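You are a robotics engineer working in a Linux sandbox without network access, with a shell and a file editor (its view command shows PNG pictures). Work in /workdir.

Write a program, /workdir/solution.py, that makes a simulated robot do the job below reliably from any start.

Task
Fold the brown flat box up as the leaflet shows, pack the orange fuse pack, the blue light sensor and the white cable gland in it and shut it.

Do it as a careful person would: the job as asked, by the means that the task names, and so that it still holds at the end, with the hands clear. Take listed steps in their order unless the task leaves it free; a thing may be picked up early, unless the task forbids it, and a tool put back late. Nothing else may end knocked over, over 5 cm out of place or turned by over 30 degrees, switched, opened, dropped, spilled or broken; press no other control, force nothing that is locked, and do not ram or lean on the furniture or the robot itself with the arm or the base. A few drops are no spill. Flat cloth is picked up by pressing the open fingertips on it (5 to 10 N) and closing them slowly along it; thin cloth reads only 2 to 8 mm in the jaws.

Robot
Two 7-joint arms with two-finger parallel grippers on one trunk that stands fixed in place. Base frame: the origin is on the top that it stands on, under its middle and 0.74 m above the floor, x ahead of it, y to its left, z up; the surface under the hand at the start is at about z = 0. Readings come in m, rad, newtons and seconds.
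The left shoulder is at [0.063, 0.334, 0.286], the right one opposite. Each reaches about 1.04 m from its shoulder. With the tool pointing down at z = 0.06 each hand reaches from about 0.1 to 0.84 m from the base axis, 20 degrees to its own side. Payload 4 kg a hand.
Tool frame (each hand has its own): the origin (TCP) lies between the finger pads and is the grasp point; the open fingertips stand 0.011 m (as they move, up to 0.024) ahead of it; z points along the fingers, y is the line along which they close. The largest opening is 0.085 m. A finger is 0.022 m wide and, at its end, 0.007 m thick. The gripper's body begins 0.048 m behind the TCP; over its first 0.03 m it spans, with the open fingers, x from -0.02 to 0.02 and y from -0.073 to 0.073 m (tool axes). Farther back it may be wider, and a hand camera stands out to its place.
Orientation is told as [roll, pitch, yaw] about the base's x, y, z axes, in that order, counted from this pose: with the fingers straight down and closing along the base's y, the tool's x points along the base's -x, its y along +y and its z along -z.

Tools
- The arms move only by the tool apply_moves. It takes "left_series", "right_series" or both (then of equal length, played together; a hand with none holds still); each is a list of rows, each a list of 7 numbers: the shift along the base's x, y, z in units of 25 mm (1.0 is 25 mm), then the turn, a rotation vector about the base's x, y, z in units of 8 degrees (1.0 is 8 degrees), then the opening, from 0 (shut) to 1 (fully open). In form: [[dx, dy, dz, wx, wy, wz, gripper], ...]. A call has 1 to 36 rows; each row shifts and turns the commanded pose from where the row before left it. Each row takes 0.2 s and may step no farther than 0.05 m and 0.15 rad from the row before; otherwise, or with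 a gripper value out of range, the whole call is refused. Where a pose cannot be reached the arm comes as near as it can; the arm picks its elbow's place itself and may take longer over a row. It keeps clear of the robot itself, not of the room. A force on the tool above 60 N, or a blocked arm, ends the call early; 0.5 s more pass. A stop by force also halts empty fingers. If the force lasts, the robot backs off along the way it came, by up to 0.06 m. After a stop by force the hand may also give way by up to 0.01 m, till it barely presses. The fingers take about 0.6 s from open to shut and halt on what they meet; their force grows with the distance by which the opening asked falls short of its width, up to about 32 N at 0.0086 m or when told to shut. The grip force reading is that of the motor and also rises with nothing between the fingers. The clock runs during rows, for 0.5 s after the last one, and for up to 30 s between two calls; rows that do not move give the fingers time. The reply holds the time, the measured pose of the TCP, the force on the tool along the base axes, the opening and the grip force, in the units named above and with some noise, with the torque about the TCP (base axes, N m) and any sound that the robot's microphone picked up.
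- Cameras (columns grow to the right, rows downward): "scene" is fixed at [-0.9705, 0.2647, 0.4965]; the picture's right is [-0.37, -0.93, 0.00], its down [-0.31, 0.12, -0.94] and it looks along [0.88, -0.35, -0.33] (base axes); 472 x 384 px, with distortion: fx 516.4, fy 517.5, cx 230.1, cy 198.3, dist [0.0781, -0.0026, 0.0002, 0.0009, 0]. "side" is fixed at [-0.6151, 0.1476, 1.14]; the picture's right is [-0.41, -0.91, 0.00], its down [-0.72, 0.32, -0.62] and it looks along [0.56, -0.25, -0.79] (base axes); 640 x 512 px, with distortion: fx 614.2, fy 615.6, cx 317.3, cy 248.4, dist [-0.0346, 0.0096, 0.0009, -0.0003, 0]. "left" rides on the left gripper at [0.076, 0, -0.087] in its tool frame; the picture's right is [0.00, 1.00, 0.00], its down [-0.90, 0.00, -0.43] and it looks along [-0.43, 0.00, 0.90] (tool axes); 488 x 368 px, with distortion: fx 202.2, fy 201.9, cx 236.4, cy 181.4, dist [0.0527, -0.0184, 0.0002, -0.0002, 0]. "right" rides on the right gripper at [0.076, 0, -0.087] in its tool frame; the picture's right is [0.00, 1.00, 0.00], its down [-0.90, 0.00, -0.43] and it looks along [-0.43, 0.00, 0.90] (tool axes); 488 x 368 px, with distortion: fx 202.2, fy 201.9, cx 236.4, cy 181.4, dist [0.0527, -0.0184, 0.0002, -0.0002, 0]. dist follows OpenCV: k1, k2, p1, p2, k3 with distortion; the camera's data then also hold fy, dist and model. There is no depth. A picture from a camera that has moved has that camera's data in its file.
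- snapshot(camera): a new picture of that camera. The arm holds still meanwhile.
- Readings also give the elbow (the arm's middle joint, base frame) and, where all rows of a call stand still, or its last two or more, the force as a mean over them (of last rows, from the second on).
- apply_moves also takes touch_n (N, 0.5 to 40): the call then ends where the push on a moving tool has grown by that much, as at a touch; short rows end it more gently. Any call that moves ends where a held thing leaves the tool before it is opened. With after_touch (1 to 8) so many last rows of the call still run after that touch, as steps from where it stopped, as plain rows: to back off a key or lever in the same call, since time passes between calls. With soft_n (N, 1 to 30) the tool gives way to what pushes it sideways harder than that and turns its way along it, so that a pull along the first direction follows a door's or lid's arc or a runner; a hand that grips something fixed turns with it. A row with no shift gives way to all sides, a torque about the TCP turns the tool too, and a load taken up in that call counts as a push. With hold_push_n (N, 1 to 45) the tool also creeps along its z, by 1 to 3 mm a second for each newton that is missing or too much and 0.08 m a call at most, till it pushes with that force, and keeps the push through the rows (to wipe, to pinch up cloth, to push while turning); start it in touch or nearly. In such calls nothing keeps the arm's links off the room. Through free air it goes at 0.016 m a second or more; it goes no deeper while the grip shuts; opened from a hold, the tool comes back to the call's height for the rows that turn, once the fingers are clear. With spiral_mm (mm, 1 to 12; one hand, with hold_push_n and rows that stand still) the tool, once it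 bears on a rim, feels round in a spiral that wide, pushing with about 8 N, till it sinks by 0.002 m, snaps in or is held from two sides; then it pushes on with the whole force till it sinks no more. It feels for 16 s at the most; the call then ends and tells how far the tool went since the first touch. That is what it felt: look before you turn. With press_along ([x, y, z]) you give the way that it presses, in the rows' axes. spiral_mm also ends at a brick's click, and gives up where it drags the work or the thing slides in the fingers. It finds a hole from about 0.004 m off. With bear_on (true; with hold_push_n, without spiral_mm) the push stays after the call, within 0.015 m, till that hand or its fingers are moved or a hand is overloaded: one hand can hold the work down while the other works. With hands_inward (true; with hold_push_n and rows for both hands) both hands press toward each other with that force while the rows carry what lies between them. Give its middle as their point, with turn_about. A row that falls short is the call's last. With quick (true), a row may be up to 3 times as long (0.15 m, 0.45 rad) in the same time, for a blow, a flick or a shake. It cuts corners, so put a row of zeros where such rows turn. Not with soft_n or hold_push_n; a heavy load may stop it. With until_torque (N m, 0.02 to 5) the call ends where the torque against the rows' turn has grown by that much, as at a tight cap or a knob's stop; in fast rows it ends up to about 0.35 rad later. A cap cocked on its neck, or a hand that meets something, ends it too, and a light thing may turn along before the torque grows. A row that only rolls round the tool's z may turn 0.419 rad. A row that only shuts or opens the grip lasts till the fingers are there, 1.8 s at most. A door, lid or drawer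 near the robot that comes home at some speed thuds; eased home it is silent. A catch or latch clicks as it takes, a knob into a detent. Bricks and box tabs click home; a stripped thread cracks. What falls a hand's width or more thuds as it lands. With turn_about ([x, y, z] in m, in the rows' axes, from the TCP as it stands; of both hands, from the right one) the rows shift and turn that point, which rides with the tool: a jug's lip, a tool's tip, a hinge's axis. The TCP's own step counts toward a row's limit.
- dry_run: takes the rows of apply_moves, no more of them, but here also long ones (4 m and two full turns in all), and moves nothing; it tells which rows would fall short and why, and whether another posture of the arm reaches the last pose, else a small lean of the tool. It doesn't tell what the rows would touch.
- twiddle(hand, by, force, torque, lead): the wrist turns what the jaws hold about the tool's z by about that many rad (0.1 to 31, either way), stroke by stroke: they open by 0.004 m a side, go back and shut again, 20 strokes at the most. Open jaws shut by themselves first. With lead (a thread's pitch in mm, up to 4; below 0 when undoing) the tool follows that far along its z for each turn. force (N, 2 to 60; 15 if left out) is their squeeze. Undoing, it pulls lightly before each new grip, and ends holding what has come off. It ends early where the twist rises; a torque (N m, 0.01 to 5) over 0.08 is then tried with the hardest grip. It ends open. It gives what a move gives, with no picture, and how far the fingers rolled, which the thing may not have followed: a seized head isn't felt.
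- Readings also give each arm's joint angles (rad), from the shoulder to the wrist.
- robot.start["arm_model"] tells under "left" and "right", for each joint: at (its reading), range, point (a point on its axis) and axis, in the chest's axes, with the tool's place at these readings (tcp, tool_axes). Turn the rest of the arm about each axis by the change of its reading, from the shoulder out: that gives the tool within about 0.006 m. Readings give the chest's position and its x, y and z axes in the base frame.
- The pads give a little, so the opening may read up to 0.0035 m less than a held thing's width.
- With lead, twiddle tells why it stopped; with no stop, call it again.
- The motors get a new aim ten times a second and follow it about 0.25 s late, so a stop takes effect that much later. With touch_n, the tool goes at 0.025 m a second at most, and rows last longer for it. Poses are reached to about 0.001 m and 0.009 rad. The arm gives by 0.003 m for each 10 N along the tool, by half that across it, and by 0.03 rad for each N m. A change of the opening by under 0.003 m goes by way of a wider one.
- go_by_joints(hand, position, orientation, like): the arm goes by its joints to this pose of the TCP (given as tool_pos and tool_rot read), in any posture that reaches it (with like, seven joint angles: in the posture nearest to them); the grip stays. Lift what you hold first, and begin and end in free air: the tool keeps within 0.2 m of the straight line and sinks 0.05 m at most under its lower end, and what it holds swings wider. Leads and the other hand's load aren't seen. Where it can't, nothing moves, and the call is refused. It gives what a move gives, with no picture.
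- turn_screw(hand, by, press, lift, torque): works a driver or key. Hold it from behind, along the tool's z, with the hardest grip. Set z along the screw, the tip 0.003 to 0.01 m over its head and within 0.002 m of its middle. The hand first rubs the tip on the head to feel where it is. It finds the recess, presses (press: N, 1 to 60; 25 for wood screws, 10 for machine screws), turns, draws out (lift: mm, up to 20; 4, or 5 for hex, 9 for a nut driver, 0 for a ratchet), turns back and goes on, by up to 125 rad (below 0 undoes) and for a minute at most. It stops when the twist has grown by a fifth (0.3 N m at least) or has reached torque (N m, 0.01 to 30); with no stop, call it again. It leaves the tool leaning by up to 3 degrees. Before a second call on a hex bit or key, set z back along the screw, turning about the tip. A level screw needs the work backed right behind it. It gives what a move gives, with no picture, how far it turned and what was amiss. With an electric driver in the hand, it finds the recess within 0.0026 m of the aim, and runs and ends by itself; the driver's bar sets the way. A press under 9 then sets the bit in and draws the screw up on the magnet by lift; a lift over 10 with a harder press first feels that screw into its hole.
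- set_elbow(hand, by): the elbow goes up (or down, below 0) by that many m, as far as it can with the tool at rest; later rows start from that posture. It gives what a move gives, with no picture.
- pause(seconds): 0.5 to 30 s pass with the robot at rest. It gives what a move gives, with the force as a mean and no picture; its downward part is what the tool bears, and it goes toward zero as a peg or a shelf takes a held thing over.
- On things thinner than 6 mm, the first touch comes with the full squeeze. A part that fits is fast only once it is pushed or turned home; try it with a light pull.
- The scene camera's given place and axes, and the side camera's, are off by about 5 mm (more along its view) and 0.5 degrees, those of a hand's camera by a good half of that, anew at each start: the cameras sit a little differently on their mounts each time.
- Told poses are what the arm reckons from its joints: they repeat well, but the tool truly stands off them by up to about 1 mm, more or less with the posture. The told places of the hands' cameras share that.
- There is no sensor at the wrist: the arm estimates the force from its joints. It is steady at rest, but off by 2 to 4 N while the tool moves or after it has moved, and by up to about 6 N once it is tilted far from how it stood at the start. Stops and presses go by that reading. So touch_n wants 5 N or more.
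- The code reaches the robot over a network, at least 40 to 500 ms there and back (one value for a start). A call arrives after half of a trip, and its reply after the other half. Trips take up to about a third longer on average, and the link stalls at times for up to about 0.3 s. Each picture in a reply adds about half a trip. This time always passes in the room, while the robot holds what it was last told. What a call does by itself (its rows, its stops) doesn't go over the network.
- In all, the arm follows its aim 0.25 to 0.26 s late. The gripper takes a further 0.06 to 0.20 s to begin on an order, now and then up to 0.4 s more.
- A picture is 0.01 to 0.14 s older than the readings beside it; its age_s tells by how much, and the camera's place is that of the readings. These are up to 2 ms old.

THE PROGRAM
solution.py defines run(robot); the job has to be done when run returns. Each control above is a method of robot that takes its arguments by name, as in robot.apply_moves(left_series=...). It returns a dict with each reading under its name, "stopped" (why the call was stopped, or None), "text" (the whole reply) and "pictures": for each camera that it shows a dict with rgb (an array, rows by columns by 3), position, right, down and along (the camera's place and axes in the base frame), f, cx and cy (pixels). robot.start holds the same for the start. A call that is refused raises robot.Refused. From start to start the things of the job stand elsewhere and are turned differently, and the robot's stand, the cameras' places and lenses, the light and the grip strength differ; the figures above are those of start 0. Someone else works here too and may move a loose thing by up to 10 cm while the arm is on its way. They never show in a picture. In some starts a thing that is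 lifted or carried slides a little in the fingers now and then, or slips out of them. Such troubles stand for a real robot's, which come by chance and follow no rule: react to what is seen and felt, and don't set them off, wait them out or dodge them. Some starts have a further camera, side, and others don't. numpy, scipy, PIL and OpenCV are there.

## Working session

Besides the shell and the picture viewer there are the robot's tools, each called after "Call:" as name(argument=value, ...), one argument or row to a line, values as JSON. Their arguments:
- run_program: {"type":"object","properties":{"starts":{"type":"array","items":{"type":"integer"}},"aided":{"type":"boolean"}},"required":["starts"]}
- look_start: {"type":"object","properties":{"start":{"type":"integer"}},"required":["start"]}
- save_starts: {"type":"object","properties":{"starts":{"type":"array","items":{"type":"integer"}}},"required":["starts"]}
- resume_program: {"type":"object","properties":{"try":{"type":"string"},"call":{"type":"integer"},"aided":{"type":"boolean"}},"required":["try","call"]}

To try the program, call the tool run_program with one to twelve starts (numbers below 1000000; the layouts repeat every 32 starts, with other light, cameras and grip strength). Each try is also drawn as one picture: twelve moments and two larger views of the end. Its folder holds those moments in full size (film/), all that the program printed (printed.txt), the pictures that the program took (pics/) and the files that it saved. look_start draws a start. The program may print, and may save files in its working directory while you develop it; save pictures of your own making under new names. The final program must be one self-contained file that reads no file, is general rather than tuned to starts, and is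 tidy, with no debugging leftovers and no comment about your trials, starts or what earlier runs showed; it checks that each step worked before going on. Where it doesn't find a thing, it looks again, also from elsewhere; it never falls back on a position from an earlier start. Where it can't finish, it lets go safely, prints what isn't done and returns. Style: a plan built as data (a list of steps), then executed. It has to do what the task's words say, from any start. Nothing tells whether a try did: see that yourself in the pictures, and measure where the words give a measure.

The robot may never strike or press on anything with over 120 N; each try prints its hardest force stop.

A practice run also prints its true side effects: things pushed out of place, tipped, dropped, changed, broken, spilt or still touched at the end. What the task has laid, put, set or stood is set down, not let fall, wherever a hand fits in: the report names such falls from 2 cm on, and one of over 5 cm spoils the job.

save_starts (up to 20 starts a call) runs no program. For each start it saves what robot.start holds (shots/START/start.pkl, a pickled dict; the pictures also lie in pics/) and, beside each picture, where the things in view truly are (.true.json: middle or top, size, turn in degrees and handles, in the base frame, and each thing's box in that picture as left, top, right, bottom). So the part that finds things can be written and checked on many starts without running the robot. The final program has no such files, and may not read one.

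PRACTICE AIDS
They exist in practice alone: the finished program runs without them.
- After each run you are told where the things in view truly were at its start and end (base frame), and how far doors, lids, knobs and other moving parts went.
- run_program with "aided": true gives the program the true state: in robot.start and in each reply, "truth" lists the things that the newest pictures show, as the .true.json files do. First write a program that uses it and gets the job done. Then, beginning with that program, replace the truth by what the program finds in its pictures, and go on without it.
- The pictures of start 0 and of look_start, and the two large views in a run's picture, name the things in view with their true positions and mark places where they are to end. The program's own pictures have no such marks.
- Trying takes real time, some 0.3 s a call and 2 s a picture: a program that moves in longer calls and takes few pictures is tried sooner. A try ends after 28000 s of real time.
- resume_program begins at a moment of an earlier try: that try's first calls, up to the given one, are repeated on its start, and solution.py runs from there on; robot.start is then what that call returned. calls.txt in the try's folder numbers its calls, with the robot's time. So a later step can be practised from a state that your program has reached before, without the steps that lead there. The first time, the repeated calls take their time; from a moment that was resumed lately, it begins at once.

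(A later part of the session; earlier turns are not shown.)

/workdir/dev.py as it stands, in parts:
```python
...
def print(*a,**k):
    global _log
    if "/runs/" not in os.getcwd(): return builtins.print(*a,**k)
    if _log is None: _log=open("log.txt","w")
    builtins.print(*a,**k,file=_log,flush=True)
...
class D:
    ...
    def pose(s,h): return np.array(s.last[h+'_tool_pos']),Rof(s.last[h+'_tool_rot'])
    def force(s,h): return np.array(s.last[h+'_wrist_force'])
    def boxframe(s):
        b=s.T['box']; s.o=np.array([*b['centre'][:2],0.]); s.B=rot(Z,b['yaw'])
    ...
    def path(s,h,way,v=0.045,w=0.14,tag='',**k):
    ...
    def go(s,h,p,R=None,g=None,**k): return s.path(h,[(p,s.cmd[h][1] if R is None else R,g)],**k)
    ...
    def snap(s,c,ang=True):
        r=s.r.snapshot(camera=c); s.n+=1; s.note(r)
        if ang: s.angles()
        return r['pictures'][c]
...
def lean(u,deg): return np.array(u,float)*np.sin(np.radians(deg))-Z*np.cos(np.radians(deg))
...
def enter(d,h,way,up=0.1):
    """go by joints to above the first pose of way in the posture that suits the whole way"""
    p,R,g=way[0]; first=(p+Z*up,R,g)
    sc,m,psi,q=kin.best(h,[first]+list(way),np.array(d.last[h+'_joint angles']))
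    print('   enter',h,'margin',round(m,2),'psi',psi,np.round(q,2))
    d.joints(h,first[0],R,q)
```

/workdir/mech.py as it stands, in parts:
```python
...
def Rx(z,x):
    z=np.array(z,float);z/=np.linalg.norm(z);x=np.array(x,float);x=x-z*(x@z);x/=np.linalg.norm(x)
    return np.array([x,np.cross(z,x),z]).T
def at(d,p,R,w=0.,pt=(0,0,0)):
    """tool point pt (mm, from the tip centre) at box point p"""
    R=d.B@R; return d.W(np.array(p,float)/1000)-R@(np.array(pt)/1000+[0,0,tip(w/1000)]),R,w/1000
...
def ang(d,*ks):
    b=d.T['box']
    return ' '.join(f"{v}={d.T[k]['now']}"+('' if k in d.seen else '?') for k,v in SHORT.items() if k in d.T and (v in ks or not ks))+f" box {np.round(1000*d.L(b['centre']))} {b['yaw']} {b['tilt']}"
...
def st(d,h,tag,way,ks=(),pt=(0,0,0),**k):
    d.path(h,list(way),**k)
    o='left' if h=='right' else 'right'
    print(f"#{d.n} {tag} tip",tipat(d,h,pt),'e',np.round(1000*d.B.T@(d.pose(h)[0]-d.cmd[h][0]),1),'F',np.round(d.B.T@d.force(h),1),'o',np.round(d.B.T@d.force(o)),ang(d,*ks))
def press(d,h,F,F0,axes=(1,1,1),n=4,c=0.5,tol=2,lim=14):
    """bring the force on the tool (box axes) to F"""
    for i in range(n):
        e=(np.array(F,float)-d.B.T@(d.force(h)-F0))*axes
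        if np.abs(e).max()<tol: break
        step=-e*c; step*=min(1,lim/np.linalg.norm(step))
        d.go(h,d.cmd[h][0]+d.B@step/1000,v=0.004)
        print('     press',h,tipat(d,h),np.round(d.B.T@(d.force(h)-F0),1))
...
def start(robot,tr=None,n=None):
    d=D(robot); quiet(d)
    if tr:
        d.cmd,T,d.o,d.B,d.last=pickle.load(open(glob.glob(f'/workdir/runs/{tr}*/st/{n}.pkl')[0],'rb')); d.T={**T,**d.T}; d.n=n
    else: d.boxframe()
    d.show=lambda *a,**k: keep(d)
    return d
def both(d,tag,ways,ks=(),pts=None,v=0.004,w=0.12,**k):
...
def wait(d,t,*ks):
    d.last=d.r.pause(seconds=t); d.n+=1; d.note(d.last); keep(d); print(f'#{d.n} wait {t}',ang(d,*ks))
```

Call:
run_program(
  starts=[14],
  aided=true,
)

```text
start 14: the program ran to its end; ended at 100 s after 33 calls; force stops 0; side effects: none; picture: runs/017_start14/film.png
truly, at the start (base frame, m): brown flat box middle [0.325, -0.393, 0.002], turned 43.0 degrees; orange fuse pack middle [0.55, -0.58, 0.009], turned 122.0 degrees; brown flat box inside top [0.323, -0.392, 0.003], turned 43.0 degrees; blue light sensor middle [0.468, -0.624, 0.009], turned -83.0 degrees; white cable gland middle [0.588, -0.413, 0.01], turned -51.0 degrees; leaflet middle [0.51, -0.116, 0.133], turned -39.0 degrees; brown flat box front wall middle [0.397, -0.472, 0.002], turned to -0.0 degrees (shut 90.0, open 0.0); brown flat box wall top middle [0.417, -0.493, 0.002], turned to -0.0 degrees (shut 90.0, open 0.0); brown flat box inner wall middle [0.436, -0.514, 0.002], turned to -0.0 degrees (shut 90.0, open 0.0); brown flat box right front ear middle [0.487, -0.39, 0.002], turned to -0.0 degrees (shut 90.0, open 0.0); brown flat box right side middle [0.414, -0.31, 0.002], turned to 0.0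 degrees (shut 90.0, open 0.0); brown flat box left front ear middle [0.308, -0.555, 0.002], turned to -0.0 degrees (shut 90.0, open 0.0); brown flat box right back ear middle [0.342, -0.232, 0.002], turned to 0.0 degrees (shut 90.0, open 0.0); brown flat box right lid wing middle [0.262, -0.161, 0.002], turned to 0.0 degrees (shut 90.0, open 0.0); brown flat box left side middle [0.235, -0.476, 0.002], turned to 0.0 degrees (shut 90.0, open 0.0); brown flat box back wall middle [0.252, -0.315, 0.002], turned to -0.0 degrees (shut 90.0, open 0.0)
truly, at the end (base frame, m): brown flat box middle [0.326, -0.394, 0.002], turned 43.0 degrees; orange fuse pack middle [0.55, -0.58, 0.009], turned 122.0 degrees; brown flat box inside top [0.325, -0.393, 0.003], turned 43.0 degrees; blue light sensor middle [0.468, -0.624, 0.009], turned -83.0 degrees; white cable gland middle [0.588, -0.413, 0.01], turned -51.0 degrees; brown flat box left side middle [0.25, -0.466, 0.026], turned to 70.9 degrees (shut 90.0, open 0.0); brown flat box right side middle [0.402, -0.323, 0.026], turned to 72.3 degrees (shut 90.0, open 0.0); brown flat box right back ear middle [0.329, -0.245, 0.026], turned to -1.2 degrees (shut 90.0, open 0.0); brown flat box left front ear middle [0.323, -0.545, 0.025], turned to -1.1 degrees (shut 90.0, open 0.0); brown flat box left back ear middle [0.176, -0.389, 0.025], turned to -1.1 degrees (shut 90.0, open 0.0); brown flat box right front ear middle [0.476, -0.401, 0.026], turned to -1.2 degrees (shut 90.0, open 0.0); leaflet middle [0.51, -0.116, 0.133], turned -39.0 degrees; brown flat box back wall middle [0.253, -0.316, 0.002], turned to -0.0 degrees (shut 90.0, open 0.0); brown flat box front wall middle [0.4, -0.472, 0.002], turned to 0.0 degrees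 (shut 90.0, open 0.0); brown flat box wall top middle [0.419, -0.493, 0.002], turned to 0.0 degrees (shut 90.0, open 0.0); brown flat box right lid wing middle [0.262, -0.163, 0.002], turned to 0.1 degrees (shut 90.0, open 0.0)
truly, parts that move: brown flat box front wall turns from 90 (shut) to 0 (open) degrees: -0 at the start, -0 to -0 on the way, 0 at the end; brown flat box wall top turns from 90 (shut) to 0 (open) degrees: -0 at the start, -0 to -0 on the way, 0 at the end; brown flat box inner wall turns from 90 (shut) to 0 (open) degrees: -0 at the start, -0 to -0 on the way, 0 at the end; brown flat box right front ear turns from 90 (shut) to 0 (open) degrees: -0 at the start, -1.5 to -0 on the way, -1.2 at the end; brown flat box right side turns from 90 (shut) to 0 (open) degrees: 0 at the start, 0 to 136.4 on the way, 72.3 at the end; brown flat box left front ear turns from 90 (shut) to 0 (open) degrees: -0 at the start, -2.1 to -0 on the way, -1.1 at the end; brown flat box right back ear turns from 90 (shut) to 0 (open) degrees: 0 at the start, -1.6 to 0 on the way, -1.2 at the end; brown flat box right lid wing turns from 90 (shut) to 0 (open) degrees: 0 at the start, 0 to 0.1 on the way, 0.1 at the end
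```

```bash
cd /workdir; ./lastlog; ./sheet 3 1
```

```text
runs/017_start14
   enter right margin 0.23 psi 0.0 [-0.87  0.31 -0.    2.2   0.02  0.89 -1.54]
    q [-0.826, 0.311, 0.054, 2.201, 0.0, 0.894, -1.513]
   enter left margin 1.17 psi 0.0 [ 1.05  0.83 -0.    1.26  0.16  0.63  1.23]
    q [1.044, 0.831, -0.01, 1.26, 0.18, 0.63, 1.225]
#4 down l [154.9  -0.3   9.2] e[ 0. -0.  0.] F[1. 1. 1.] r [-154.3   -0.1    7.3] e[ 0. -0. -1.] F[ 1. -1. -0.] LS=0.0 RS=0.0 box [0. 0. 2.] 43.0 0
#6 low l [151.2  -0.7   1.5] e[10. -1.  0.] F[10.  1.  1.] r [-144.4   -0.3    0.6] e[-4. -0.  0.] F[-12.  -3.   5.] LS=-0.0 RS=-0.0 box [ 4. -1.  2.] 43.0 0
#7 sq l [154.   -1.5   1.6] e[19. -1.  0.] F[17.  3.  2.] r [-141.5   -0.6    0.8] e[-7. -0.  1.] F[-19.  -1.   5.] LS=-0.0 RS=0.0 box [ 6. -1.  2.] 43.0 0
#8 10 l [153.5  -1.    7. ] e[17. -1. -2.] F[18.  1. -1.] r [-141.1   -0.     7.7] e[-6.  0. -1.] F[-16.  -2.   1.] LS=5.7 RS=5.3 box [ 6. -0.  3.] 42.0 0
#9 20 l [153.5  -0.8  15.2] e[18. -1. -2.] F[19.  1.  0.] r [-140.1   -0.4   15.8] e[-5. -0. -1.] F[-16.  -2.   1.] LS=7.6 RS=8.0 box [ 6. -0.  9.] 43.0 0
#10 45 l [137.9  -1.3  37.2] e[11. -1.  2.] F[13.  1.  5.] r [-129.4    0.4   35.1] e[-3.  0.  1.] F[-9. -1.  6.] LS=42.5 RS=44.4 box [ 5. -1.  2.] 42.0 0
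#11 rel l [154.1  -0.1  35.9] e[-0. -0. -0.] F[ 1. -1.  0.] r [-154.2    0.5   34.4] e[ 0.  1. -0.] F[-1. -2.  2.] LS=16.5 RS=17.5 box [-2. -1.  2.] 42.0 0
#13 wait 3 LS=16.5 RS=17.5 box [-2. -1.  2.] 42.0 0
#14 again l [146.6  -0.3   8.2] e[ 2. -0. -0.] F[ 6. -0.  2.] r [-145.     0.1    7.4] e[-1.  0.  0.] F[-3. -2.  2.] LS=16.7 RS=17.8 box [ 1. -1.  2.] 42.0 0
#15 60 l [121.2  -1.1  35.2] e[ 5. -1.  2.] F[9. 1. 2.] r [-118.1   -0.3   33.3] e[-2. -0.  1.] F[-6. -1.  3.] LS=60.3 RS=69.4 box [ 5. -1.  2.] 42.0 0
#16 90 l [96.2 -0.3 40.1] e[ 4. -0. -0.] F[ 7. -1. -0.] r [-93.6  -0.3  39.3] e[-1. -0. -0.] F[-4. -2.  3.] LS=91.5 RS=98.8 box [ 4. -1.  2.] 42.0 0
#18 rel l [141.3   0.7  22.2] e[-0.  1. -1.] F[1. 0. 1.] r [-141.2    0.6   21.2] e[ 0.  1. -1.] F[-1. -2.  2.] LS=45.0 RS=49.2 box [1. 0. 2.] 42.0 0
#19 wait 3 LS=45.0 RS=49.2 box [1. 0. 2.] 42.0 0
#20 90 l [95.6  0.  39.2] e[ 3.  0. -1.] F[8. 1. 0.] r [-93.6  -0.2  39.3] e[-1. -0. -0.] F[-5. -1.  2.] LS=93.0 RS=98.5 box [ 2. -1.  2.] 42.0 0
#21 wait 15 LS=93.9 RS=98.7 box [ 2. -1.  2.] 42.0 0
#22 rel l [142.5   0.7  22.2] e[ 1.  1. -1.] F[0. 0. 0.] r [-142.4   -0.2   21.5] e[-1. -0. -0.] F[-0. -2.  2.] LS=54.5 RS=57.5 box [ 1. -1.  2.] 43.0 0
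#23 wait 3 LS=54.5 RS=57.5 box [ 1. -1.  2.] 43.0 0
#24 over l [84.7  0.2 36.2] e[ 4.  0. -2.] F[ 7. -0. -0.] r [-82.2  -0.6  36.9] e[-2. -1.  0.] F[-5. -2.  0.] LS=111.1 RS=115.7 box [ 2. -1.  2.] 43.0 0
#26 rel l [142.1   0.4  22. ] e[ 1.  0. -1.] F[1. 0. 1.] r [-141.8   -0.1   20.8] e[-0. -0. -1.] F[ 1. -2.  3.] LS=58.6 RS=61.6 box [ 1. -1.  2.] 43.0 0
#27 over l [75.1  0.3 33.2] e[2. 0. 0.] F[ 5. -0.  1.] r [-74.   -0.2  32.1] e[-1. -0.  0.] F[-4. -2.  2.] LS=127.2 RS=129.3 box [ 1. -1.  2.] 43.0 0
#29 rel l [142.2   0.4  23. ] e[ 1.  0. -0.] F[ 1. -0.  1.] r [-142.8   -0.7   21.1] e[-1. -1. -1.] F[ 0. -0.  2.] LS=64.7 RS=67.0 box [ 1. -1.  2.] 43.0 0
#30 over l [72.8 -0.3 28.7] e[ 6. -0.  2.] F[10.  3.  4.] r [-70.1  -0.7  25.9] e[-3. -1.  0.] F[-11.   0.   6.] LS=137.0 RS=136.3 box [ 2. -2.  2.] 43.0 0
#32 rel l [141.8   0.4  22.8] e[ 0.  0. -0.] F[1. 1. 1.] r [-142.6   -0.1   21.1] e[-1. -0. -1.] F[-1. -0. -0.] LS=70.9 RS=72.3 box [ 0. -1.  2.] 43.0 0
#33 wait 20 LS=70.9 RS=72.3 box [ 0. -1.  2.] 43.0 0
/workdir/runs/017_start14 6
```

```bash
cd /workdir; cat > solution.py <<'E'
import sys; sys.path.insert(0,'/workdir')
from mech import *
def run(robot):
    d=start(robot,'017',33)
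    R={'left':Rx(lean(-Y,25),-X),'right':Rx(lean(Y,15),-X)}
    pts={'left':(11,0,0),'right':(-11,0,0)}; sg={'left':1,'right':-1}
    low={'left':7*np.sin(np.radians(25)),'right':7*np.sin(np.radians(15))}
    P=lambda h,r,z: at(d,(sg[h]*(96.5+r),0,z+low[h]),R[h],0,pts[h])
    S=lambda tag,*rz,v=0.004: both(d,tag,{h:[P(h,*a) for a in rz] for h in R},('LS','RS'),pts,v=v)
    B=lambda th,dr: (51.5*np.cos(np.radians(th))-dr,max(2,51.5*np.sin(np.radians(th))-14))
    for t in (5,10,20,30):
        S('over',B(75,0),B(90,4),(-29,25),v=0.01); wait(d,t,'LS','RS')
        S('rel',(0,35),(25,30),v=0.01)
    S('over',B(75,0),B(90,4),(-29,25),v=0.01); wait(d,30,'LS','RS'); wait(d,30,'LS','RS')
    S('rel',(0,35),(25,30),v=0.01)
    wait(d,30,'LS','RS'); d.snap('side',0)
E
```

```text
(no output)
```

Call:
resume_program(
  try="017_start14",
  call=33,
  aided=true,
)

```text
start 14: the program ran to its end; ended at 280 s after 18 calls; force stops 0; side effects: none; picture: runs/018_start14/film.png
truly, at the start (base frame, m): brown flat box middle [0.325, -0.393, 0.002], turned 43.0 degrees; orange fuse pack middle [0.55, -0.58, 0.009], turned 122.0 degrees; brown flat box inside top [0.323, -0.392, 0.003], turned 43.0 degrees; blue light sensor middle [0.468, -0.624, 0.009], turned -83.0 degrees; white cable gland middle [0.588, -0.413, 0.01], turned -51.0 degrees; leaflet middle [0.51, -0.116, 0.133], turned -39.0 degrees; brown flat box front wall middle [0.397, -0.472, 0.002], turned to -0.0 degrees (shut 90.0, open 0.0); brown flat box wall top middle [0.417, -0.493, 0.002], turned to -0.0 degrees (shut 90.0, open 0.0); brown flat box inner wall middle [0.436, -0.514, 0.002], turned to -0.0 degrees (shut 90.0, open 0.0); brown flat box right front ear middle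 [0.487, -0.39, 0.002], turned to -0.0 degrees (shut 90.0, open 0.0); brown flat box right side middle [0.414, -0.31, 0.002], turned to 0.0 degrees (shut 90.0, open 0.0); brown flat box left front ear middle [0.308, -0.555, 0.002], turned to -0.0 degrees (shut 90.0, open 0.0); brown flat box right back ear middle [0.342, -0.232, 0.002], turned to 0.0 degrees (shut 90.0, open 0.0); brown flat box right lid wing middle [0.262, -0.161, 0.002], turned to 0.0 degrees (shut 90.0, open 0.0); brown flat box left side middle [0.235, -0.476, 0.002], turned to 0.0 degrees (shut 90.0, open 0.0); brown flat box back wall middle [0.252, -0.315, 0.002], turned to -0.0 degrees (shut 90.0, open 0.0)
truly, at the end (base frame, m): brown flat box middle [0.326, -0.394, 0.002], turned 44.0 degrees; orange fuse pack middle [0.55, -0.58, 0.009], turned 122.0 degrees; brown flat box inside top [0.325, -0.393, 0.003], turned 44.0 degrees; blue light sensor middle [0.468, -0.624, 0.009], turned -83.0 degrees; white cable gland middle [0.588, -0.413, 0.01], turned -51.0 degrees; brown flat box left side middle [0.254, -0.463, 0.027], turned to 82.7 degrees (shut 90.0, open 0.0); brown flat box right side middle [0.398, -0.324, 0.027], turned to 82.2 degrees (shut 90.0, open 0.0); brown flat box right back ear middle [0.324, -0.247, 0.027], turned to -0.8 degrees (shut 90.0, open 0.0); brown flat box left front ear middle [0.329, -0.541, 0.027], turned to -0.9 degrees (shut 90.0, open 0.0); brown flat box left back ear middle [0.18, -0.387, 0.027], turned to -0.8 degrees (shut 90.0, open 0.0); brown flat box right front ear middle [0.473, -0.401, 0.027], turned to -0.9 degrees (shut 90.0, open 0.0); brown flat box back wall middle [0.251, -0.317, 0.002], turned to -0.0 degrees (shut 90.0, open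 0.0); brown flat box front wall middle [0.4, -0.471, 0.002], turned to 0.1 degrees (shut 90.0, open 0.0); brown flat box wall top middle [0.421, -0.492, 0.002], turned to 0.1 degrees (shut 90.0, open 0.0); leaflet middle [0.51, -0.116, 0.133], turned -39.0 degrees; brown flat box right lid wing middle [0.258, -0.163, 0.002], turned to 0.1 degrees (shut 90.0, open 0.0)
truly, parts that move: brown flat box front wall turns from 90 (shut) to 0 (open) degrees: -0 at the start, -0 to 0.1 on the way, 0.1 at the end; brown flat box wall top turns from 90 (shut) to 0 (open) degrees: -0 at the start, -0 to 0.1 on the way, 0.1 at the end; brown flat box inner wall turns from 90 (shut) to 0 (open) degrees: -0 at the start, -0 to -0 on the way, 0 at the end; brown flat box right front ear turns from 90 (shut) to 0 (open) degrees: -0 at the start, -5 to -0 on the way, -0.9 at the end; brown flat box right side turns from 90 (shut) to 0 (open) degrees: 0 at the start, 0 to 138 on the way, 82.2 at the end; brown flat box left front ear turns from 90 (shut) to 0 (open) degrees: -0 at the start, -6.1 to -0 on the way, -0.9 at the end; brown flat box right back ear turns from 90 (shut) to 0 (open) degrees: 0 at the start, -5.2 to 0 on the way, -0.8 at the end; brown flat box right lid wing turns from 90 (shut) to 0 (open) degrees: 0 at the start, 0 to 0.1 on the way, 0.1 at the end
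```

```bash
cd /workdir; ./lastlog; tail -3 $(ls -d runs/* | tail -1)/calls.txt
```

```text
runs/018_start14
#34 over l [71.8 -0.7 29. ] e[ 4. -1.  1.] F[7. 2. 4.] r [-70.   -0.3  26.8] e[-2. -0.  0.] F[-7. -1.  6.] LS=137.1 RS=136.5 box [ 1. -1.  2.] 44.0 0
#35 wait 5 LS=137.9 RS=137.4 box [ 1. -1.  2.] 44.0 0
#36 rel l [121.9   0.2  32.5] e[ 0.  0. -1.] F[1. 1. 1.] r [-121.9    0.3   30.4] e[-0.  0. -1.] F[ 1. -1.  1.] LS=80.8 RS=80.7 box [ 0. -1.  2.] 43.0 0
#37 over l [72.3 -0.6 29. ] e[ 5. -1.  1.] F[7. 0. 4.] r [-69.7   0.1  26.7] e[-2.  0. -0.] F[-9. -1.  5.] LS=137.2 RS=136.4 box [ 1. -1.  2.] 44.0 0
#38 wait 10 LS=138.0 RS=137.1 box [ 1. -1.  2.] 44.0 0
#39 rel l [122.2   0.3  32.4] e[ 1.  0. -1.] F[ 1. -0. -1.] r [-122.4   -0.1   30.7] e[-1. -0. -1.] F[-1. -1.  1.] LS=82.2 RS=81.5 box [-1. -1.  2.] 44.0 0
#40 over l [72.1 -0.6 28.7] e[ 4. -0.  1.] F[ 7. -0.  5.] r [-70.2   0.   26.5] e[-3.  0. -0.] F[-8. -2.  4.] LS=137.1 RS=136.4 box [ 1. -1.  2.] 44.0 0
#41 wait 20 LS=138.1 RS=137.8 box [ 1. -1.  2.] 44.0 0
#42 rel l [121.8   0.1  32.6] e[ 0.  0. -0.] F[2. 0. 0.] r [-122.3    0.6   30.6] e[-1.  1. -1.] F[ 0. -2.  2.] LS=82.3 RS=82.1 box [ 0. -1.  2.] 44.0 0
#43 over l [72.2 -1.1 28.2] e[ 5. -1.  0.] F[7. 1. 4.] r [-69.6   0.3  26.6] e[-2.  0. -0.] F[-7. -3.  5.] LS=137.5 RS=136.6 box [ 1. -1.  2.] 44.0 0
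#44 wait 30 LS=138.6 RS=137.8 box [ 1. -1.  2.] 44.0 0
#45 rel l [121.4  -0.   32. ] e[-0. -0. -1.] F[1. 1. 1.] r [-122.     0.3   30.3] e[-1.  0. -2.] F[ 1. -2.  1.] LS=82.6 RS=82.1 box [ 0. -1.  2.] 44.0 0
#46 over l [72.1 -0.9 28.2] e[ 5. -1.  0.] F[8. 1. 5.] r [-69.4   0.7  26.8] e[-2.  1.  0.] F[-7. -1.  5.] LS=137.5 RS=136.8 box [ 1. -1.  2.] 44.0 0
#47 wait 30 LS=138.7 RS=138.0 box [ 1. -1.  2.] 44.0 0
#48 wait 30 LS=138.7 RS=138.0 box [ 1. -1.  2.] 44.0 0
#49 rel l [121.2   0.1  31.8] e[-0.  0. -1.] F[ 1. -0.  0.] r [-121.9    0.6   30.1] e[-0.  1. -2.] F[-0. -1.  2.] LS=82.7 RS=82.2 box [ 0. -1.  2.] 44.0 0
#50 wait 30 LS=82.7 RS=82.2 box [ 0. -1.  2.] 44.0 0
49 249.3 s apply_moves
50 280.0 s pause
51 280.2 s snapshot
```

```bash
cd /workdir; cat > stages.py <<'E'
from mech import *
sin=lambda a:np.sin(np.radians(a)); cos=lambda a:np.cos(np.radians(a))
def sides(d):
    R={'left':Rx(lean(-Y,25),-X),'right':Rx(lean(Y,15),-X)}
    pts={'left':(11,0,0),'right':(-11,0,0)}; sg={'left':1,'right':-1}
    low={'left':7*sin(25),'right':7*sin(15)}
    P=lambda h,r,z: at(d,(sg[h]*(96.5+r),0,z+low[h]),R[h],0,pts[h])
    S=lambda tag,*rz,v=0.004: both(d,tag,{h:[P(h,*a) for a in rz] for h in R},('LS','RS'),pts,v=v)
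    d.go('right',d.pose('right')[0]+[0.0,-0.2,0.05])
    for h in ('right','left'): enter(d,h,[P(h,58,8),P(h,-20,35)])
    S('down',(58,60),(58,6),v=0.04); d.snap('left',0)
    A=lambda th: (38-51.5*(1-cos(th))+th/45*7,-1.5+51.5*sin(th)*0.92)
    S('lift',(58,-1.5),(38,-1.5),A(10),A(20),A(30),A(45),v=0.003)
    B=lambda th,dr: (51.5*cos(th)-dr,max(2,51.5*sin(th)-14))
    S('again',(58,33),(58,4),B(22,0),v=0.01)
    S('over',*[B(t,6) for t in (25,35,45,60,75,90)],(-16,33),(-29,25),v=0.006); wait(d,8,'LS','RS')
    S('rel',(0,35),(25,35),(25,90),v=0.02); d.snap('side',0); d.boxframe()
def hold(d,h,y,u,F=25):
    R=Rx(lean(-u*Y,30),u*Y)
    hw=[at(d,(0,y,z),R) for z in (80,18,-4)]
    enter(d,h,hw,0.05); d.path(h,hw[:2]); F0=d.force(h); d.path(h,hw[2:],v=0.005)
    press(d,h,(0,0,F),F0,n=3,tol=4)
def unhold(d,h):
    d.go(h,d.pose(h)[0]+[0,0,0.002],v=0.01); d.go(h,d.cmd[h][0]+[0,0,0.1])
def ears(d,h,u,tilt):
    R=Rx(lean(-u*Y,tilt),u*Y)
    for sx in (1,-1):
        key=('R' if sx>0 else 'L')+('B' if u>0 else 'F'); ks=(key,key[0]+'S')
        P=lambda ps,r=42,z=27: at(d,(sx*(99-r*sin(ps)),u*(78+r*cos(ps)),z),R)
        if sx>0: enter(d,h,[P(-40),P(120)])
        d.path(h,[P(-40,z=90)]); d.snap(h,0); d.path(h,[P(-40)])
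        st(d,h,'45',[P(a) for a in (-20,0,25)],ks,v=0.008)
        st(d,h,'90',[P(a) for a in (45,70)],ks,v=0.008)
        st(d,h,'135',[P(a) for a in (90,105,120)],ks,v=0.008)
        st(d,h,'more',[P(a) for a in (135,)],ks,v=0.008); wait(d,6,*ks)
        st(d,h,'rel',[P(100),P(70),P(45),P(45,z=90)],ks,v=0.02)
E
cat > solution.py <<'E'
import sys; sys.path.insert(0,'/workdir')
from stages import *
def run(robot):
    d=start(robot)
    sides(d)
    d.path('left',[at(d,(60,220,130),Rx(lean(-Y,30),-X))])
    hold(d,'right',-35,-1); ears(d,'left',1,30); unhold(d,'right')
    d.path('right',[at(d,(0,-200,120),Rx(lean(Y,30),-Y))])
    hold(d,'left',35,1); ears(d,'right',-1,20)
    d.snap('side',0); d.snap('right',0); print(d.n,ang(d))
E
```

```text
(no output)
```

Call:
run_program(
  starts=[14],
  aided=true,
)

```text
start 14: the program ran to its end; ended at 140 s after 65 calls; force stops 0; side effects: kit box is still touched; picture: runs/019_start14/film.png
truly, at the start (base frame, m): brown flat box middle [0.325, -0.393, 0.002], turned 43.0 degrees; orange fuse pack middle [0.55, -0.58, 0.009], turned 122.0 degrees; brown flat box inside top [0.323, -0.392, 0.003], turned 43.0 degrees; blue light sensor middle [0.468, -0.624, 0.009], turned -83.0 degrees; white cable gland middle [0.588, -0.413, 0.01], turned -51.0 degrees; leaflet middle [0.51, -0.116, 0.133], turned -39.0 degrees; brown flat box front wall middle [0.397, -0.472, 0.002], turned to -0.0 degrees (shut 90.0, open 0.0); brown flat box wall top middle [0.417, -0.493, 0.002], turned to -0.0 degrees (shut 90.0, open 0.0); brown flat box inner wall middle [0.436, -0.514, 0.002], turned to -0.0 degrees (shut 90.0, open 0.0); brown flat box right front ear middle [0.487, -0.39, 0.002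], turned to -0.0 degrees (shut 90.0, open 0.0); brown flat box right side middle [0.414, -0.31, 0.002], turned to 0.0 degrees (shut 90.0, open 0.0); brown flat box left front ear middle [0.308, -0.555, 0.002], turned to -0.0 degrees (shut 90.0, open 0.0); brown flat box right back ear middle [0.342, -0.232, 0.002], turned to 0.0 degrees (shut 90.0, open 0.0); brown flat box right lid wing middle [0.262, -0.161, 0.002], turned to 0.0 degrees (shut 90.0, open 0.0); brown flat box left side middle [0.235, -0.476, 0.002], turned to 0.0 degrees (shut 90.0, open 0.0); brown flat box back wall middle [0.252, -0.315, 0.002], turned to -0.0 degrees (shut 90.0, open 0.0)
truly, at the end (base frame, m): brown flat box middle [0.359, -0.366, 0.001], turned 50.0 degrees; orange fuse pack middle [0.55, -0.58, 0.009], turned 122.0 degrees; brown flat box inside top [0.357, -0.365, 0.003], turned 50.0 degrees; blue light sensor middle [0.468, -0.624, 0.009], turned -83.0 degrees; white cable gland middle [0.588, -0.413, 0.01], turned -51.0 degrees; brown flat box back wall middle [0.276, -0.297, 0.002], turned to 0.2 degrees (shut 90.0, open 0.0); brown flat box right side middle [0.426, -0.286, 0.026], turned to 71.6 degrees (shut 90.0, open 0.0); brown flat box right back ear middle [0.344, -0.218, 0.026], turned to 0.4 degrees (shut 90.0, open 0.0); brown flat box left front ear middle [0.363, -0.528, 0.007], turned to 0.7 degrees (shut 90.0, open 0.0); brown flat box front wall middle [0.441, -0.435, 0.002], turned to 0.4 degrees (shut 90.0, open 0.0); brown flat box wall top middle [0.463, -0.454, 0.002], turned to -0.0 degrees (shut 90.0, open 0.0); brown flat box right front ear middle [0.469, -0.359, 0.035], turned to 86.3 degrees (shut 90.0, open 0.0); brown flat box inner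 wall middle [0.485, -0.472, 0.002], turned to -0.0 degrees (shut 90.0, open 0.0); brown flat box left side middle [0.28, -0.459, 0.007], turned to 12.2 degrees (shut 90.0, open 0.0); brown flat box left back ear middle [0.199, -0.391, 0.007], turned to -0.1 degrees (shut 90.0, open 0.0); brown flat box lid middle [0.198, -0.232, 0.002], turned to -0.1 degrees (shut 90.0, open 0.0)
truly, parts that move: brown flat box front wall turns from 90 (shut) to 0 (open) degrees: -0 at the start, -0.1 to 1.5 on the way, 0.4 at the end; brown flat box wall top turns from 90 (shut) to 0 (open) degrees: -0 at the start, -0 to -0 on the way, -0 at the end; brown flat box inner wall turns from 90 (shut) to 0 (open) degrees: -0 at the start, -0 to -0 on the way, -0 at the end; brown flat box right front ear turns from 90 (shut) to 0 (open) degrees: -0 at the start, -3.7 to 146.9 on the way, 86.3 at the end; brown flat box right side turns from 90 (shut) to 0 (open) degrees: 0 at the start, 0 to 136.1 on the way, 71.6 at the end; brown flat box left front ear turns from 90 (shut) to 0 (open) degrees: -0 at the start, -0.1 to 0.7 on the way, 0.7 at the end; brown flat box right back ear turns from 90 (shut) to 0 (open) degrees: 0 at the start, -6.2 to 8.2 on the way, 0.4 at the end; brown flat box right lid wing turns from 90 (shut) to 0 (open) degrees: 0 at the start, 0 to 1.3 on the way, 1.2 at the end
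```

```bash
cd /workdir; ./lastlog; ./sheet 3 1
```

```text
runs/019_start14
   enter right margin 0.23 psi 0.0 [-0.87  0.31 -0.    2.2   0.02  0.89 -1.54]
    q [-0.836, 0.309, 0.04, 2.203, 0.005, 0.89, -1.52]
   enter left margin 1.17 psi 0.0 [ 1.05  0.83 -0.    1.26  0.16  0.63  1.23]
    q [1.037, 0.833, -0.024, 1.257, 0.192, 0.635, 1.213]
#4 down l [154.7  -0.3   8.6] e[ 0. -0. -0.] F[2. 0. 1.] r [-154.8    0.8    7.6] e[-0.  1. -0.] F[ 2. -3.  1.] LS=0.0 RS=0.0 box [0. 0. 2.] 43.0 0
#6 lift l [127.1   0.6  34.9] e[ 1.  1. -0.] F[3. 0. 1.] r [-126.9   -0.3   33.9] e[-0. -0.  0.] F[ 1. -2.  2.] LS=8.8 RS=16.1 box [-8.  0.  2.] 41.0 0
#7 again l [148.1  -0.2   8.4] e[ 4. -0.  0.] F[ 5. -1.  0.] r [-145.2   -0.7    7.2] e[-1. -1.  0.] F[-3. -1.  1.] LS=9.2 RS=16.1 box [2. 1. 2.] 42.0 0
#8 over l [67.3  0.3 27.9] e[-0.  0. -0.] F[ 2.  0. -1.] r [-68.   -0.8  26.4] e[-0. -1. -0.] F[-1. -1. -0.] LS=12.2 RS=66.7 box [53.  3.  2.] 43.0 0
#9 wait 8 LS=12.2 RS=66.7 box [53.  3.  2.] 43.0 0
#10 rel l [121.3   1.   92.8] e[-0.  1. -0.] F[ 2. -0.  1.] r [-122.3   -0.3   91.6] e[-1. -0. -0.] F[-0. -2.  1.] LS=12.2 RS=66.7 box [53.  3.  2.] 43.0 0
   enter right margin 0.73 psi 0.0 [-0.37  0.61 -0.    1.7  -0.22  1.32 -0.34]
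    q [-0.38, 0.607, -0.003, 1.703, -0.223, 1.316, -0.337]
     press right [  0.2 -35.3   7.7] [-1.2 -0.4 21.5]
   enter left margin 0.61 psi 0.0 [1.09 0.57 0.   1.8  0.47 0.3  2.45]
    q [1.061, 0.569, -0.047, 1.801, 0.571, 0.307, 2.36]
#21 45 tip [ 85.7 117.9  24.9] e [ 4.4  1.7 -2. ] F [6.2 3.  1.5] o [-2. -6. 22.] RS=108.5 RB=7.6 box [-3. -2.  2.] 45.0 0
#22 90 tip [69.2 97.3 28.2] e [9.3 4.7 1.3] F [13.7 12.6  9.3] o [-4. -7. 24.] RS=131.2 RB=8.2 box [-6. -4.  3.] 47.0 1
#23 135 tip [65.5 58.1 28.4] e [2.8 1.  1.4] F [4.2 3.9 4.8] o [ -6. -10.  22.] RS=136.1 RB=-3.5 box [-8. -7.  2.] 48.0 0
#24 more tip [70.5 48.4 28.5] e [1.2 0.1 1.5] F [3.  1.9 4.1] o [ -6. -10.  22.] RS=131.4 RB=-1.2 box [-8. -7.  2.] 48.0 0
#25 wait 6 RS=131.4 RB=-1.2 box [-8. -7.  2.] 48.0 0
#26 rel tip [ 69.6 108.2  89.6] e [ 0.3  0.4 -0.4] F [1.9 0.8 0.4] o [-5. -4. 22.] RS=76.6 RB=0.4 box [-10.  -3.   2.] 50.0 0
   !! None [left hand out of reach, approached as far as the arm can: row 5 (row 5: the arm would meet the other arm; short by 0.027 m and 0.0 rad)]
   !! None [left hand out of reach, approached as far as the arm can: row 1 (row 1: the arm would meet the other arm; short by 0.035 m and 0.0 rad)]
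   !! None [left hand out of reach, approached as far as the arm can: row 1 (row 1: the arm would meet the other arm; short by 0.005 m and 0.0 rad)]
#30 45 tip [-99.2 109.7  88.1] e [0. 0. 0.] F [2.7 0.7 0.5] o [-4. -3. 22.] LS=12.2 LB=-0.1 box [-10.  -3.   2.] 50.0 0
#31 90 tip [-59.7  92.2  26.8] e [-0.1 -0.2 -0.2] F [1.9 1.4 0.1] o [-3. -3. 22.] LS=12.2 LB=-0.1 box [-10.  -3.   2.] 50.0 0
#32 135 tip [-62.9  56.5  27.5] e [-0.3 -0.5  0.5] F [1.3 0.8 0.2] o [-3. -4. 23.] LS=12.2 LB=-0.1 box [-10.  -3.   2.] 50.0 0
#33 more tip [-68.9  48.6  27.6] e [0.5 0.2 0.6] F [1.2 0.9 0.6] o [-3. -4. 22.] LS=12.2 LB=-0.1 box [-10.  -3.   2.] 50.0 0
#34 wait 6 LS=12.2 LB=-0.1 box [-8. -3.  2.] 50.0 0
#35 rel tip [-69.3 107.9  91.3] e [0.1 0.2 1.2] F [1.8 0.6 0.4] o [-4. -3. 24.] LS=12.2 LB=-0.1 box [-8. -3.  2.] 50.0 0
   enter left margin 0.67 psi 0.0 [ 1.27  0.78 -0.    1.35  0.42  0.57  2.39]
    q [1.251, 0.778, -0.035, 1.351, 0.456, 0.578, 2.363]
     press left [-1.6 32.3  8. ] [ 2.2  3.  19.6]
     press left [-1.7 32.3  7.9] [ 2.2  0.4 20.5]
     press left [-1.7 32.3  8. ] [ 1.6  2.1 23.9]
   enter right margin 0.7 psi 0.0 [-0.19  0.74 -0.    1.35 -0.21  1.34 -0.56]
    q [-0.187, 0.74, 0.003, 1.349, -0.211, 1.342, -0.552]
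#49 45 tip [  81.5 -116.5   27.4] e [ 0.2 -0.4  0.4] F [ 0.7 -1.2  2.9] o [ 3.  3. 26.] RS=88.6 RF=41.2 box [-10.  -5.   1.] 50.0 0
#50 90 tip [ 59.7 -92.7  27.7] e [ 0.1 -0.4  0.7] F [ 1.6 -1.6  0.8] o [ 3.  3. 26.] RS=86.4 RF=84.0 box [-10.  -5.   1.] 50.0 0
#51 135 tip [ 62.1 -57.   27.6] e [-0.6  0.   0.6] F [-0.  -1.6  1.9] o [ 2.  3. 26.] RS=76.3 RF=133.8 box [-10.  -5.   1.] 50.0 0
#52 more tip [ 69.6 -48.6  27.1] e [ 0.3 -0.3  0.1] F [ 0.2 -2.6  0.6] o [ 3.  3. 26.] RS=71.8 RF=146.9 box [-10.  -5.   1.] 50.0 0
#53 wait 6 RS=71.8 RF=146.9 box [-10.  -5.   1.] 50.0 0
#54 rel tip [  69.3 -108.1   90.6] e [-0.  -0.3  0.6] F [ 0.2 -0.5  0.7] o [ 3.  2. 26.] RS=71.6 RF=86.3 box [-10.  -5.   1.] 50.0 0
#58 45 tip [ -81.2 -116.3   27.9] e [ 0.1 -0.2  0.9] F [-0.6 -2.4  0.8] o [ 2.  2. 26.] LS=12.2 LF=0.7 box [-10.  -5.   1.] 50.0 0
#59 90 tip [-58.6 -92.8  27.7] e [ 0.9 -0.4  0.7] F [ 0.4 -0.3  1.6] o [ 2.  2. 26.] LS=12.2 LF=0.7 box [-10.  -5.   1.] 50.0 0
#60 135 tip [-62.6 -57.4  27.3] e [-0.  -0.4  0.3] F [-0.5 -1.9  0.1] o [ 2.  2. 25.] LS=12.2 LF=0.7 box [-10.  -6.   1.] 50.0 0
#61 more tip [-68.7 -48.9  27.7] e [ 0.5 -0.6  0.7] F [-1.1 -2.3  0.5] o [ 2.  2. 25.] LS=12.2 LF=0.7 box [-10.  -6.   1.] 50.0 0
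#62 wait 6 LS=12.2 LF=0.7 box [-10.  -6.   1.] 50.0 0
#63 rel tip [ -69.1 -108.    90.9] e [ 0.2 -0.3  0.9] F [-0.5  1.   2. ] o [ 2.  2. 26.] LS=12.2 LF=0.7 box [-10.  -6.   1.] 50.0 0
65 LS=12.2 RS=71.6 LF=0.7 RF=86.3 LB=-0.1 RB=0.4 fw=0.4 wt=-0.0 iw=-0.0 bw=0.2 lid=-0.1 flap=-0.0? LW=0.1? RW=1.2? box [-10.  -6.   1.] 50.0 0
/workdir/runs/019_start14 8
```

View /workdir/pics/s.png

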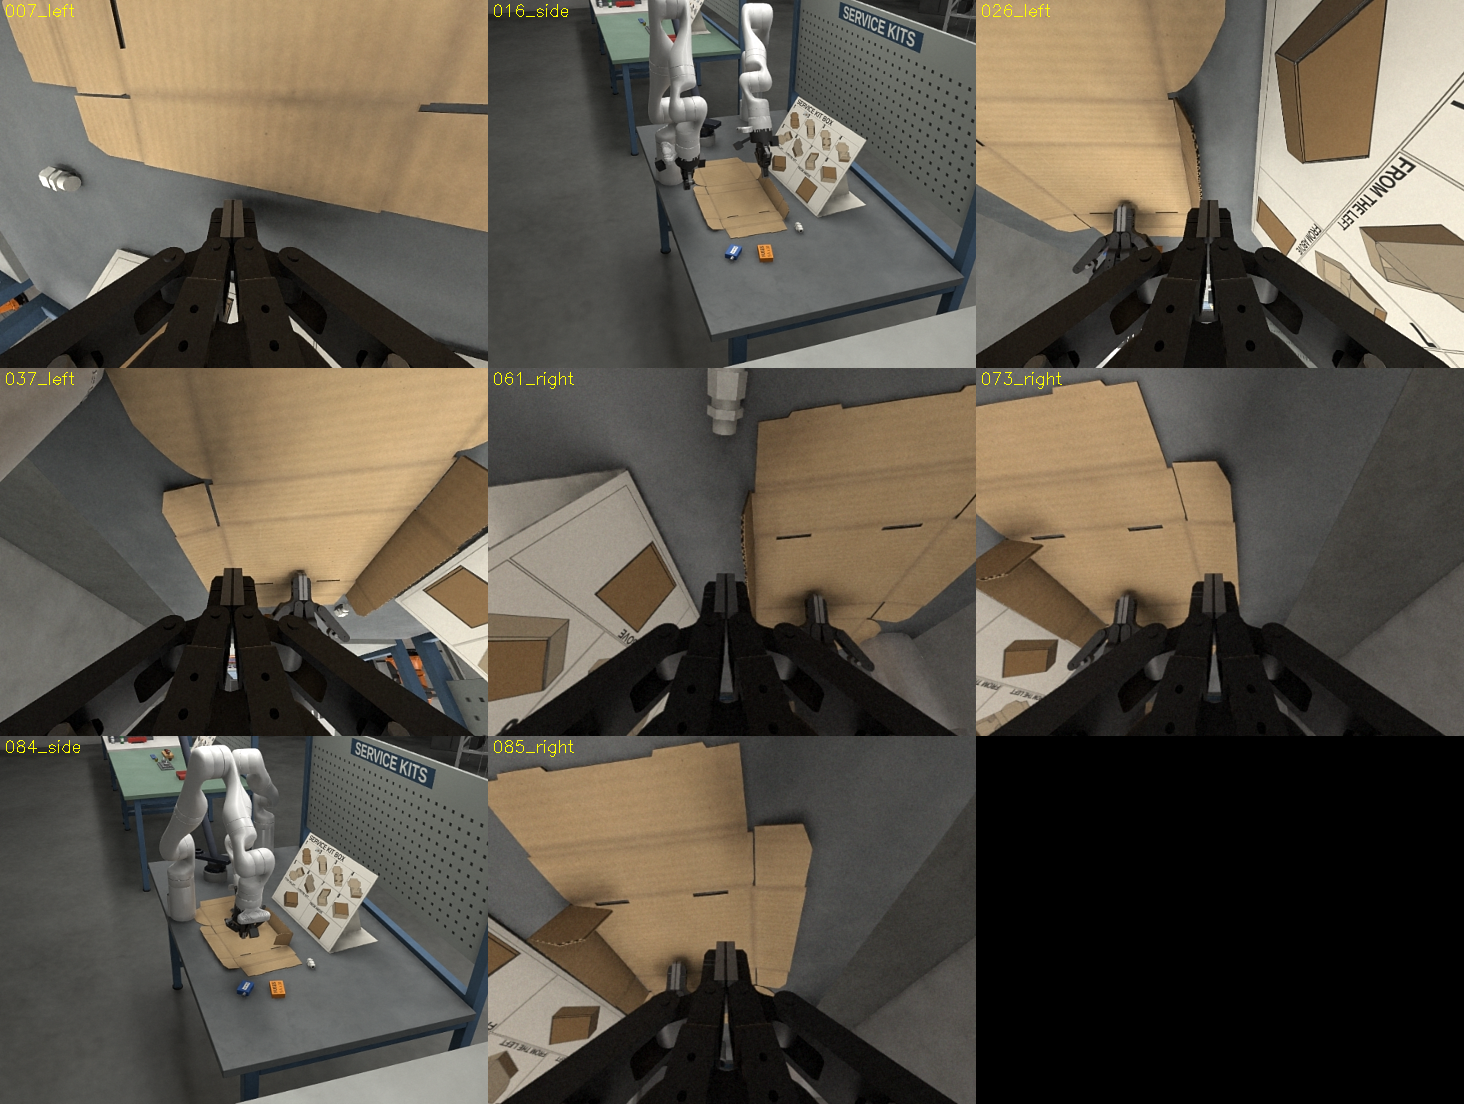

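```bash
cd /workdir; python3 - <<'E'
s=open('stages.py').read()
a=s.index("    A=lambda th: (38"); b=s.index("    S('rel',(0,35)")
s=s[:a]+'''    F0={h:d.force(h) for h in R}; dp=12
    S('low',(58,-2),(51.5-dp,-2),v=0.005)
    for i in range(3):
        F=np.mean([sg[h]*(d.B.T@(d.force(h)-F0[h]))[0] for h in R])
        if F>25: break
        dp=min(24,dp*27/max(F,8)); S('sq',(51.5-dp,-2))
    A=lambda th: (51.5*cos(th)-dp*cos(max(0,th-10)),51.5*sin(th)-2-11*sin(max(0,th-10)))
    for t in (10,20,30,40): S(f'lift{t}',A(t-5),A(t),v=0.003)
    wait(d,3,'LS','RS')
    S('rel',(42,30),(60,33),v=0.01)
    B=lambda th,dr: (51.5*cos(th)-dr,max(1,51.5*sin(th)-16))
    S('again',(60,1),B(18,6),v=0.01)
    S('60',*[B(t,7) for t in (25,35,45,60)],v=0.006)
    S('over',*[B(t,6) for t in (75,90)],(-16,33),(-29,25),v=0.006); wait(d,8,'LS','RS')
'''+s[b:]
s=s.replace("F=25)","F=16)").replace("(80,18,-4)","(80,18,0)")
open('stages.py','w').write(s)
E
```

```text
(no output)
```

Call:
run_program(
  starts=[14],
  aided=true,
)

```text
start 14: the program ran to its end; ended at 140 s after 72 calls; force stops 0; side effects: kit box is still touched; picture: runs/020_start14/film.png
truly, at the start (base frame, m): brown flat box middle [0.325, -0.393, 0.002], turned 43.0 degrees; orange fuse pack middle [0.55, -0.58, 0.009], turned 122.0 degrees; brown flat box inside top [0.323, -0.392, 0.003], turned 43.0 degrees; blue light sensor middle [0.468, -0.624, 0.009], turned -83.0 degrees; white cable gland middle [0.588, -0.413, 0.01], turned -51.0 degrees; leaflet middle [0.51, -0.116, 0.133], turned -39.0 degrees; brown flat box front wall middle [0.397, -0.472, 0.002], turned to -0.0 degrees (shut 90.0, open 0.0); brown flat box wall top middle [0.417, -0.493, 0.002], turned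 to -0.0 degrees (shut 90.0, open 0.0); brown flat box inner wall middle [0.436, -0.514, 0.002], turned to -0.0 degrees (shut 90.0, open 0.0); brown flat box right front ear middle [0.487, -0.39, 0.002], turned to -0.0 degrees (shut 90.0, open 0.0); brown flat box right side middle [0.414, -0.31, 0.002], turned to 0.0 degrees (shut 90.0, open 0.0); brown flat box left front ear middle [0.308, -0.555, 0.002], turned to -0.0 degrees (shut 90.0, open 0.0); brown flat box right back ear middle [0.342, -0.232, 0.002], turned to 0.0 degrees (shut 90.0, open 0.0); brown flat box right lid wing middle [0.262, -0.161, 0.002], turned to 0.0 degrees (shut 90.0, open 0.0); brown flat box left side middle [0.235, -0.476, 0.002], turned to 0.0 degrees (shut 90.0, open 0.0); brown flat box back wall middle [0.252, -0.315, 0.002], turned to -0.0 degrees (shut 90.0, open 0.0)
truly, at the end (base frame, m): brown flat box middle [0.325, -0.371, 0.002], turned 51.0 degrees; orange fuse pack middle [0.55, -0.58, 0.009], turned 122.0 degrees; brown flat box inside top [0.323, -0.37, 0.003], turned 51.0 degrees; blue light sensor middle [0.468, -0.624, 0.009], turned -83.0 degrees; white cable gland middle [0.588, -0.413, 0.01], turned -51.0 degrees; brown flat box back wall middle [0.242, -0.303, 0.002], turned to 0.1 degrees (shut 90.0, open 0.0); brown flat box left front ear middle [0.348, -0.512, 0.027], turned to 9.3 degrees (shut 90.0, open 0.0); brown flat box left side middle [0.262, -0.448, 0.027], turned to 84.3 degrees (shut 90.0, open 0.0); brown flat box right back ear middle [0.311, -0.26, 0.035], turned to 83.7 degrees (shut 90.0, open 0.0); brown flat box left back ear middle [0.179, -0.38, 0.027], turned to -1.0 degrees (shut 90.0, open 0.0); brown flat box right side middle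 [0.391, -0.29, 0.026], turned to 72.0 degrees (shut 90.0, open 0.0); brown flat box front wall middle [0.408, -0.439, 0.002], turned to -0.0 degrees (shut 90.0, open 0.0); brown flat box right front ear middle [0.435, -0.363, 0.035], turned to 85.3 degrees (shut 90.0, open 0.0); brown flat box wall top middle [0.43, -0.457, 0.002], turned to 0.0 degrees (shut 90.0, open 0.0); brown flat box inner wall middle [0.452, -0.475, 0.002], turned to 1.3 degrees (shut 90.0, open 0.0); brown flat box lid middle [0.163, -0.238, 0.002], turned to -0.1 degrees (shut 90.0, open 0.0)
truly, parts that move: brown flat box front wall turns from 90 (shut) to 0 (open) degrees: -0 at the start, -12.4 to -0 on the way, -0 at the end; brown flat box wall top turns from 90 (shut) to 0 (open) degrees: -0 at the start, -0 to 7 on the way, 0 at the end; brown flat box inner wall turns from 90 (shut) to 0 (open) degrees: -0 at the start, -0 to 2.5 on the way, 1.3 at the end; brown flat box right front ear turns from 90 (shut) to 0 (open) degrees: -0 at the start, -0 to 146.2 on the way, 85.3 at the end; brown flat box right side turns from 90 (shut) to 0 (open) degrees: 0 at the start, 0 to 129.8 on the way, 72 at the end; brown flat box left front ear turns from 90 (shut) to 0 (open) degrees: -0 at the start, -13.8 to 23.6 on the way, 9.3 at the end; brown flat box right back ear turns from 90 (shut) to 0 (open) degrees: 0 at the start, 0 to 144 on the way, 83.7 at the end; brown flat box right lid wing turns from 90 (shut) to 0 (open) degrees: 0 at the start, 0 to 0.3 on the way, 0.3 at the end
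```

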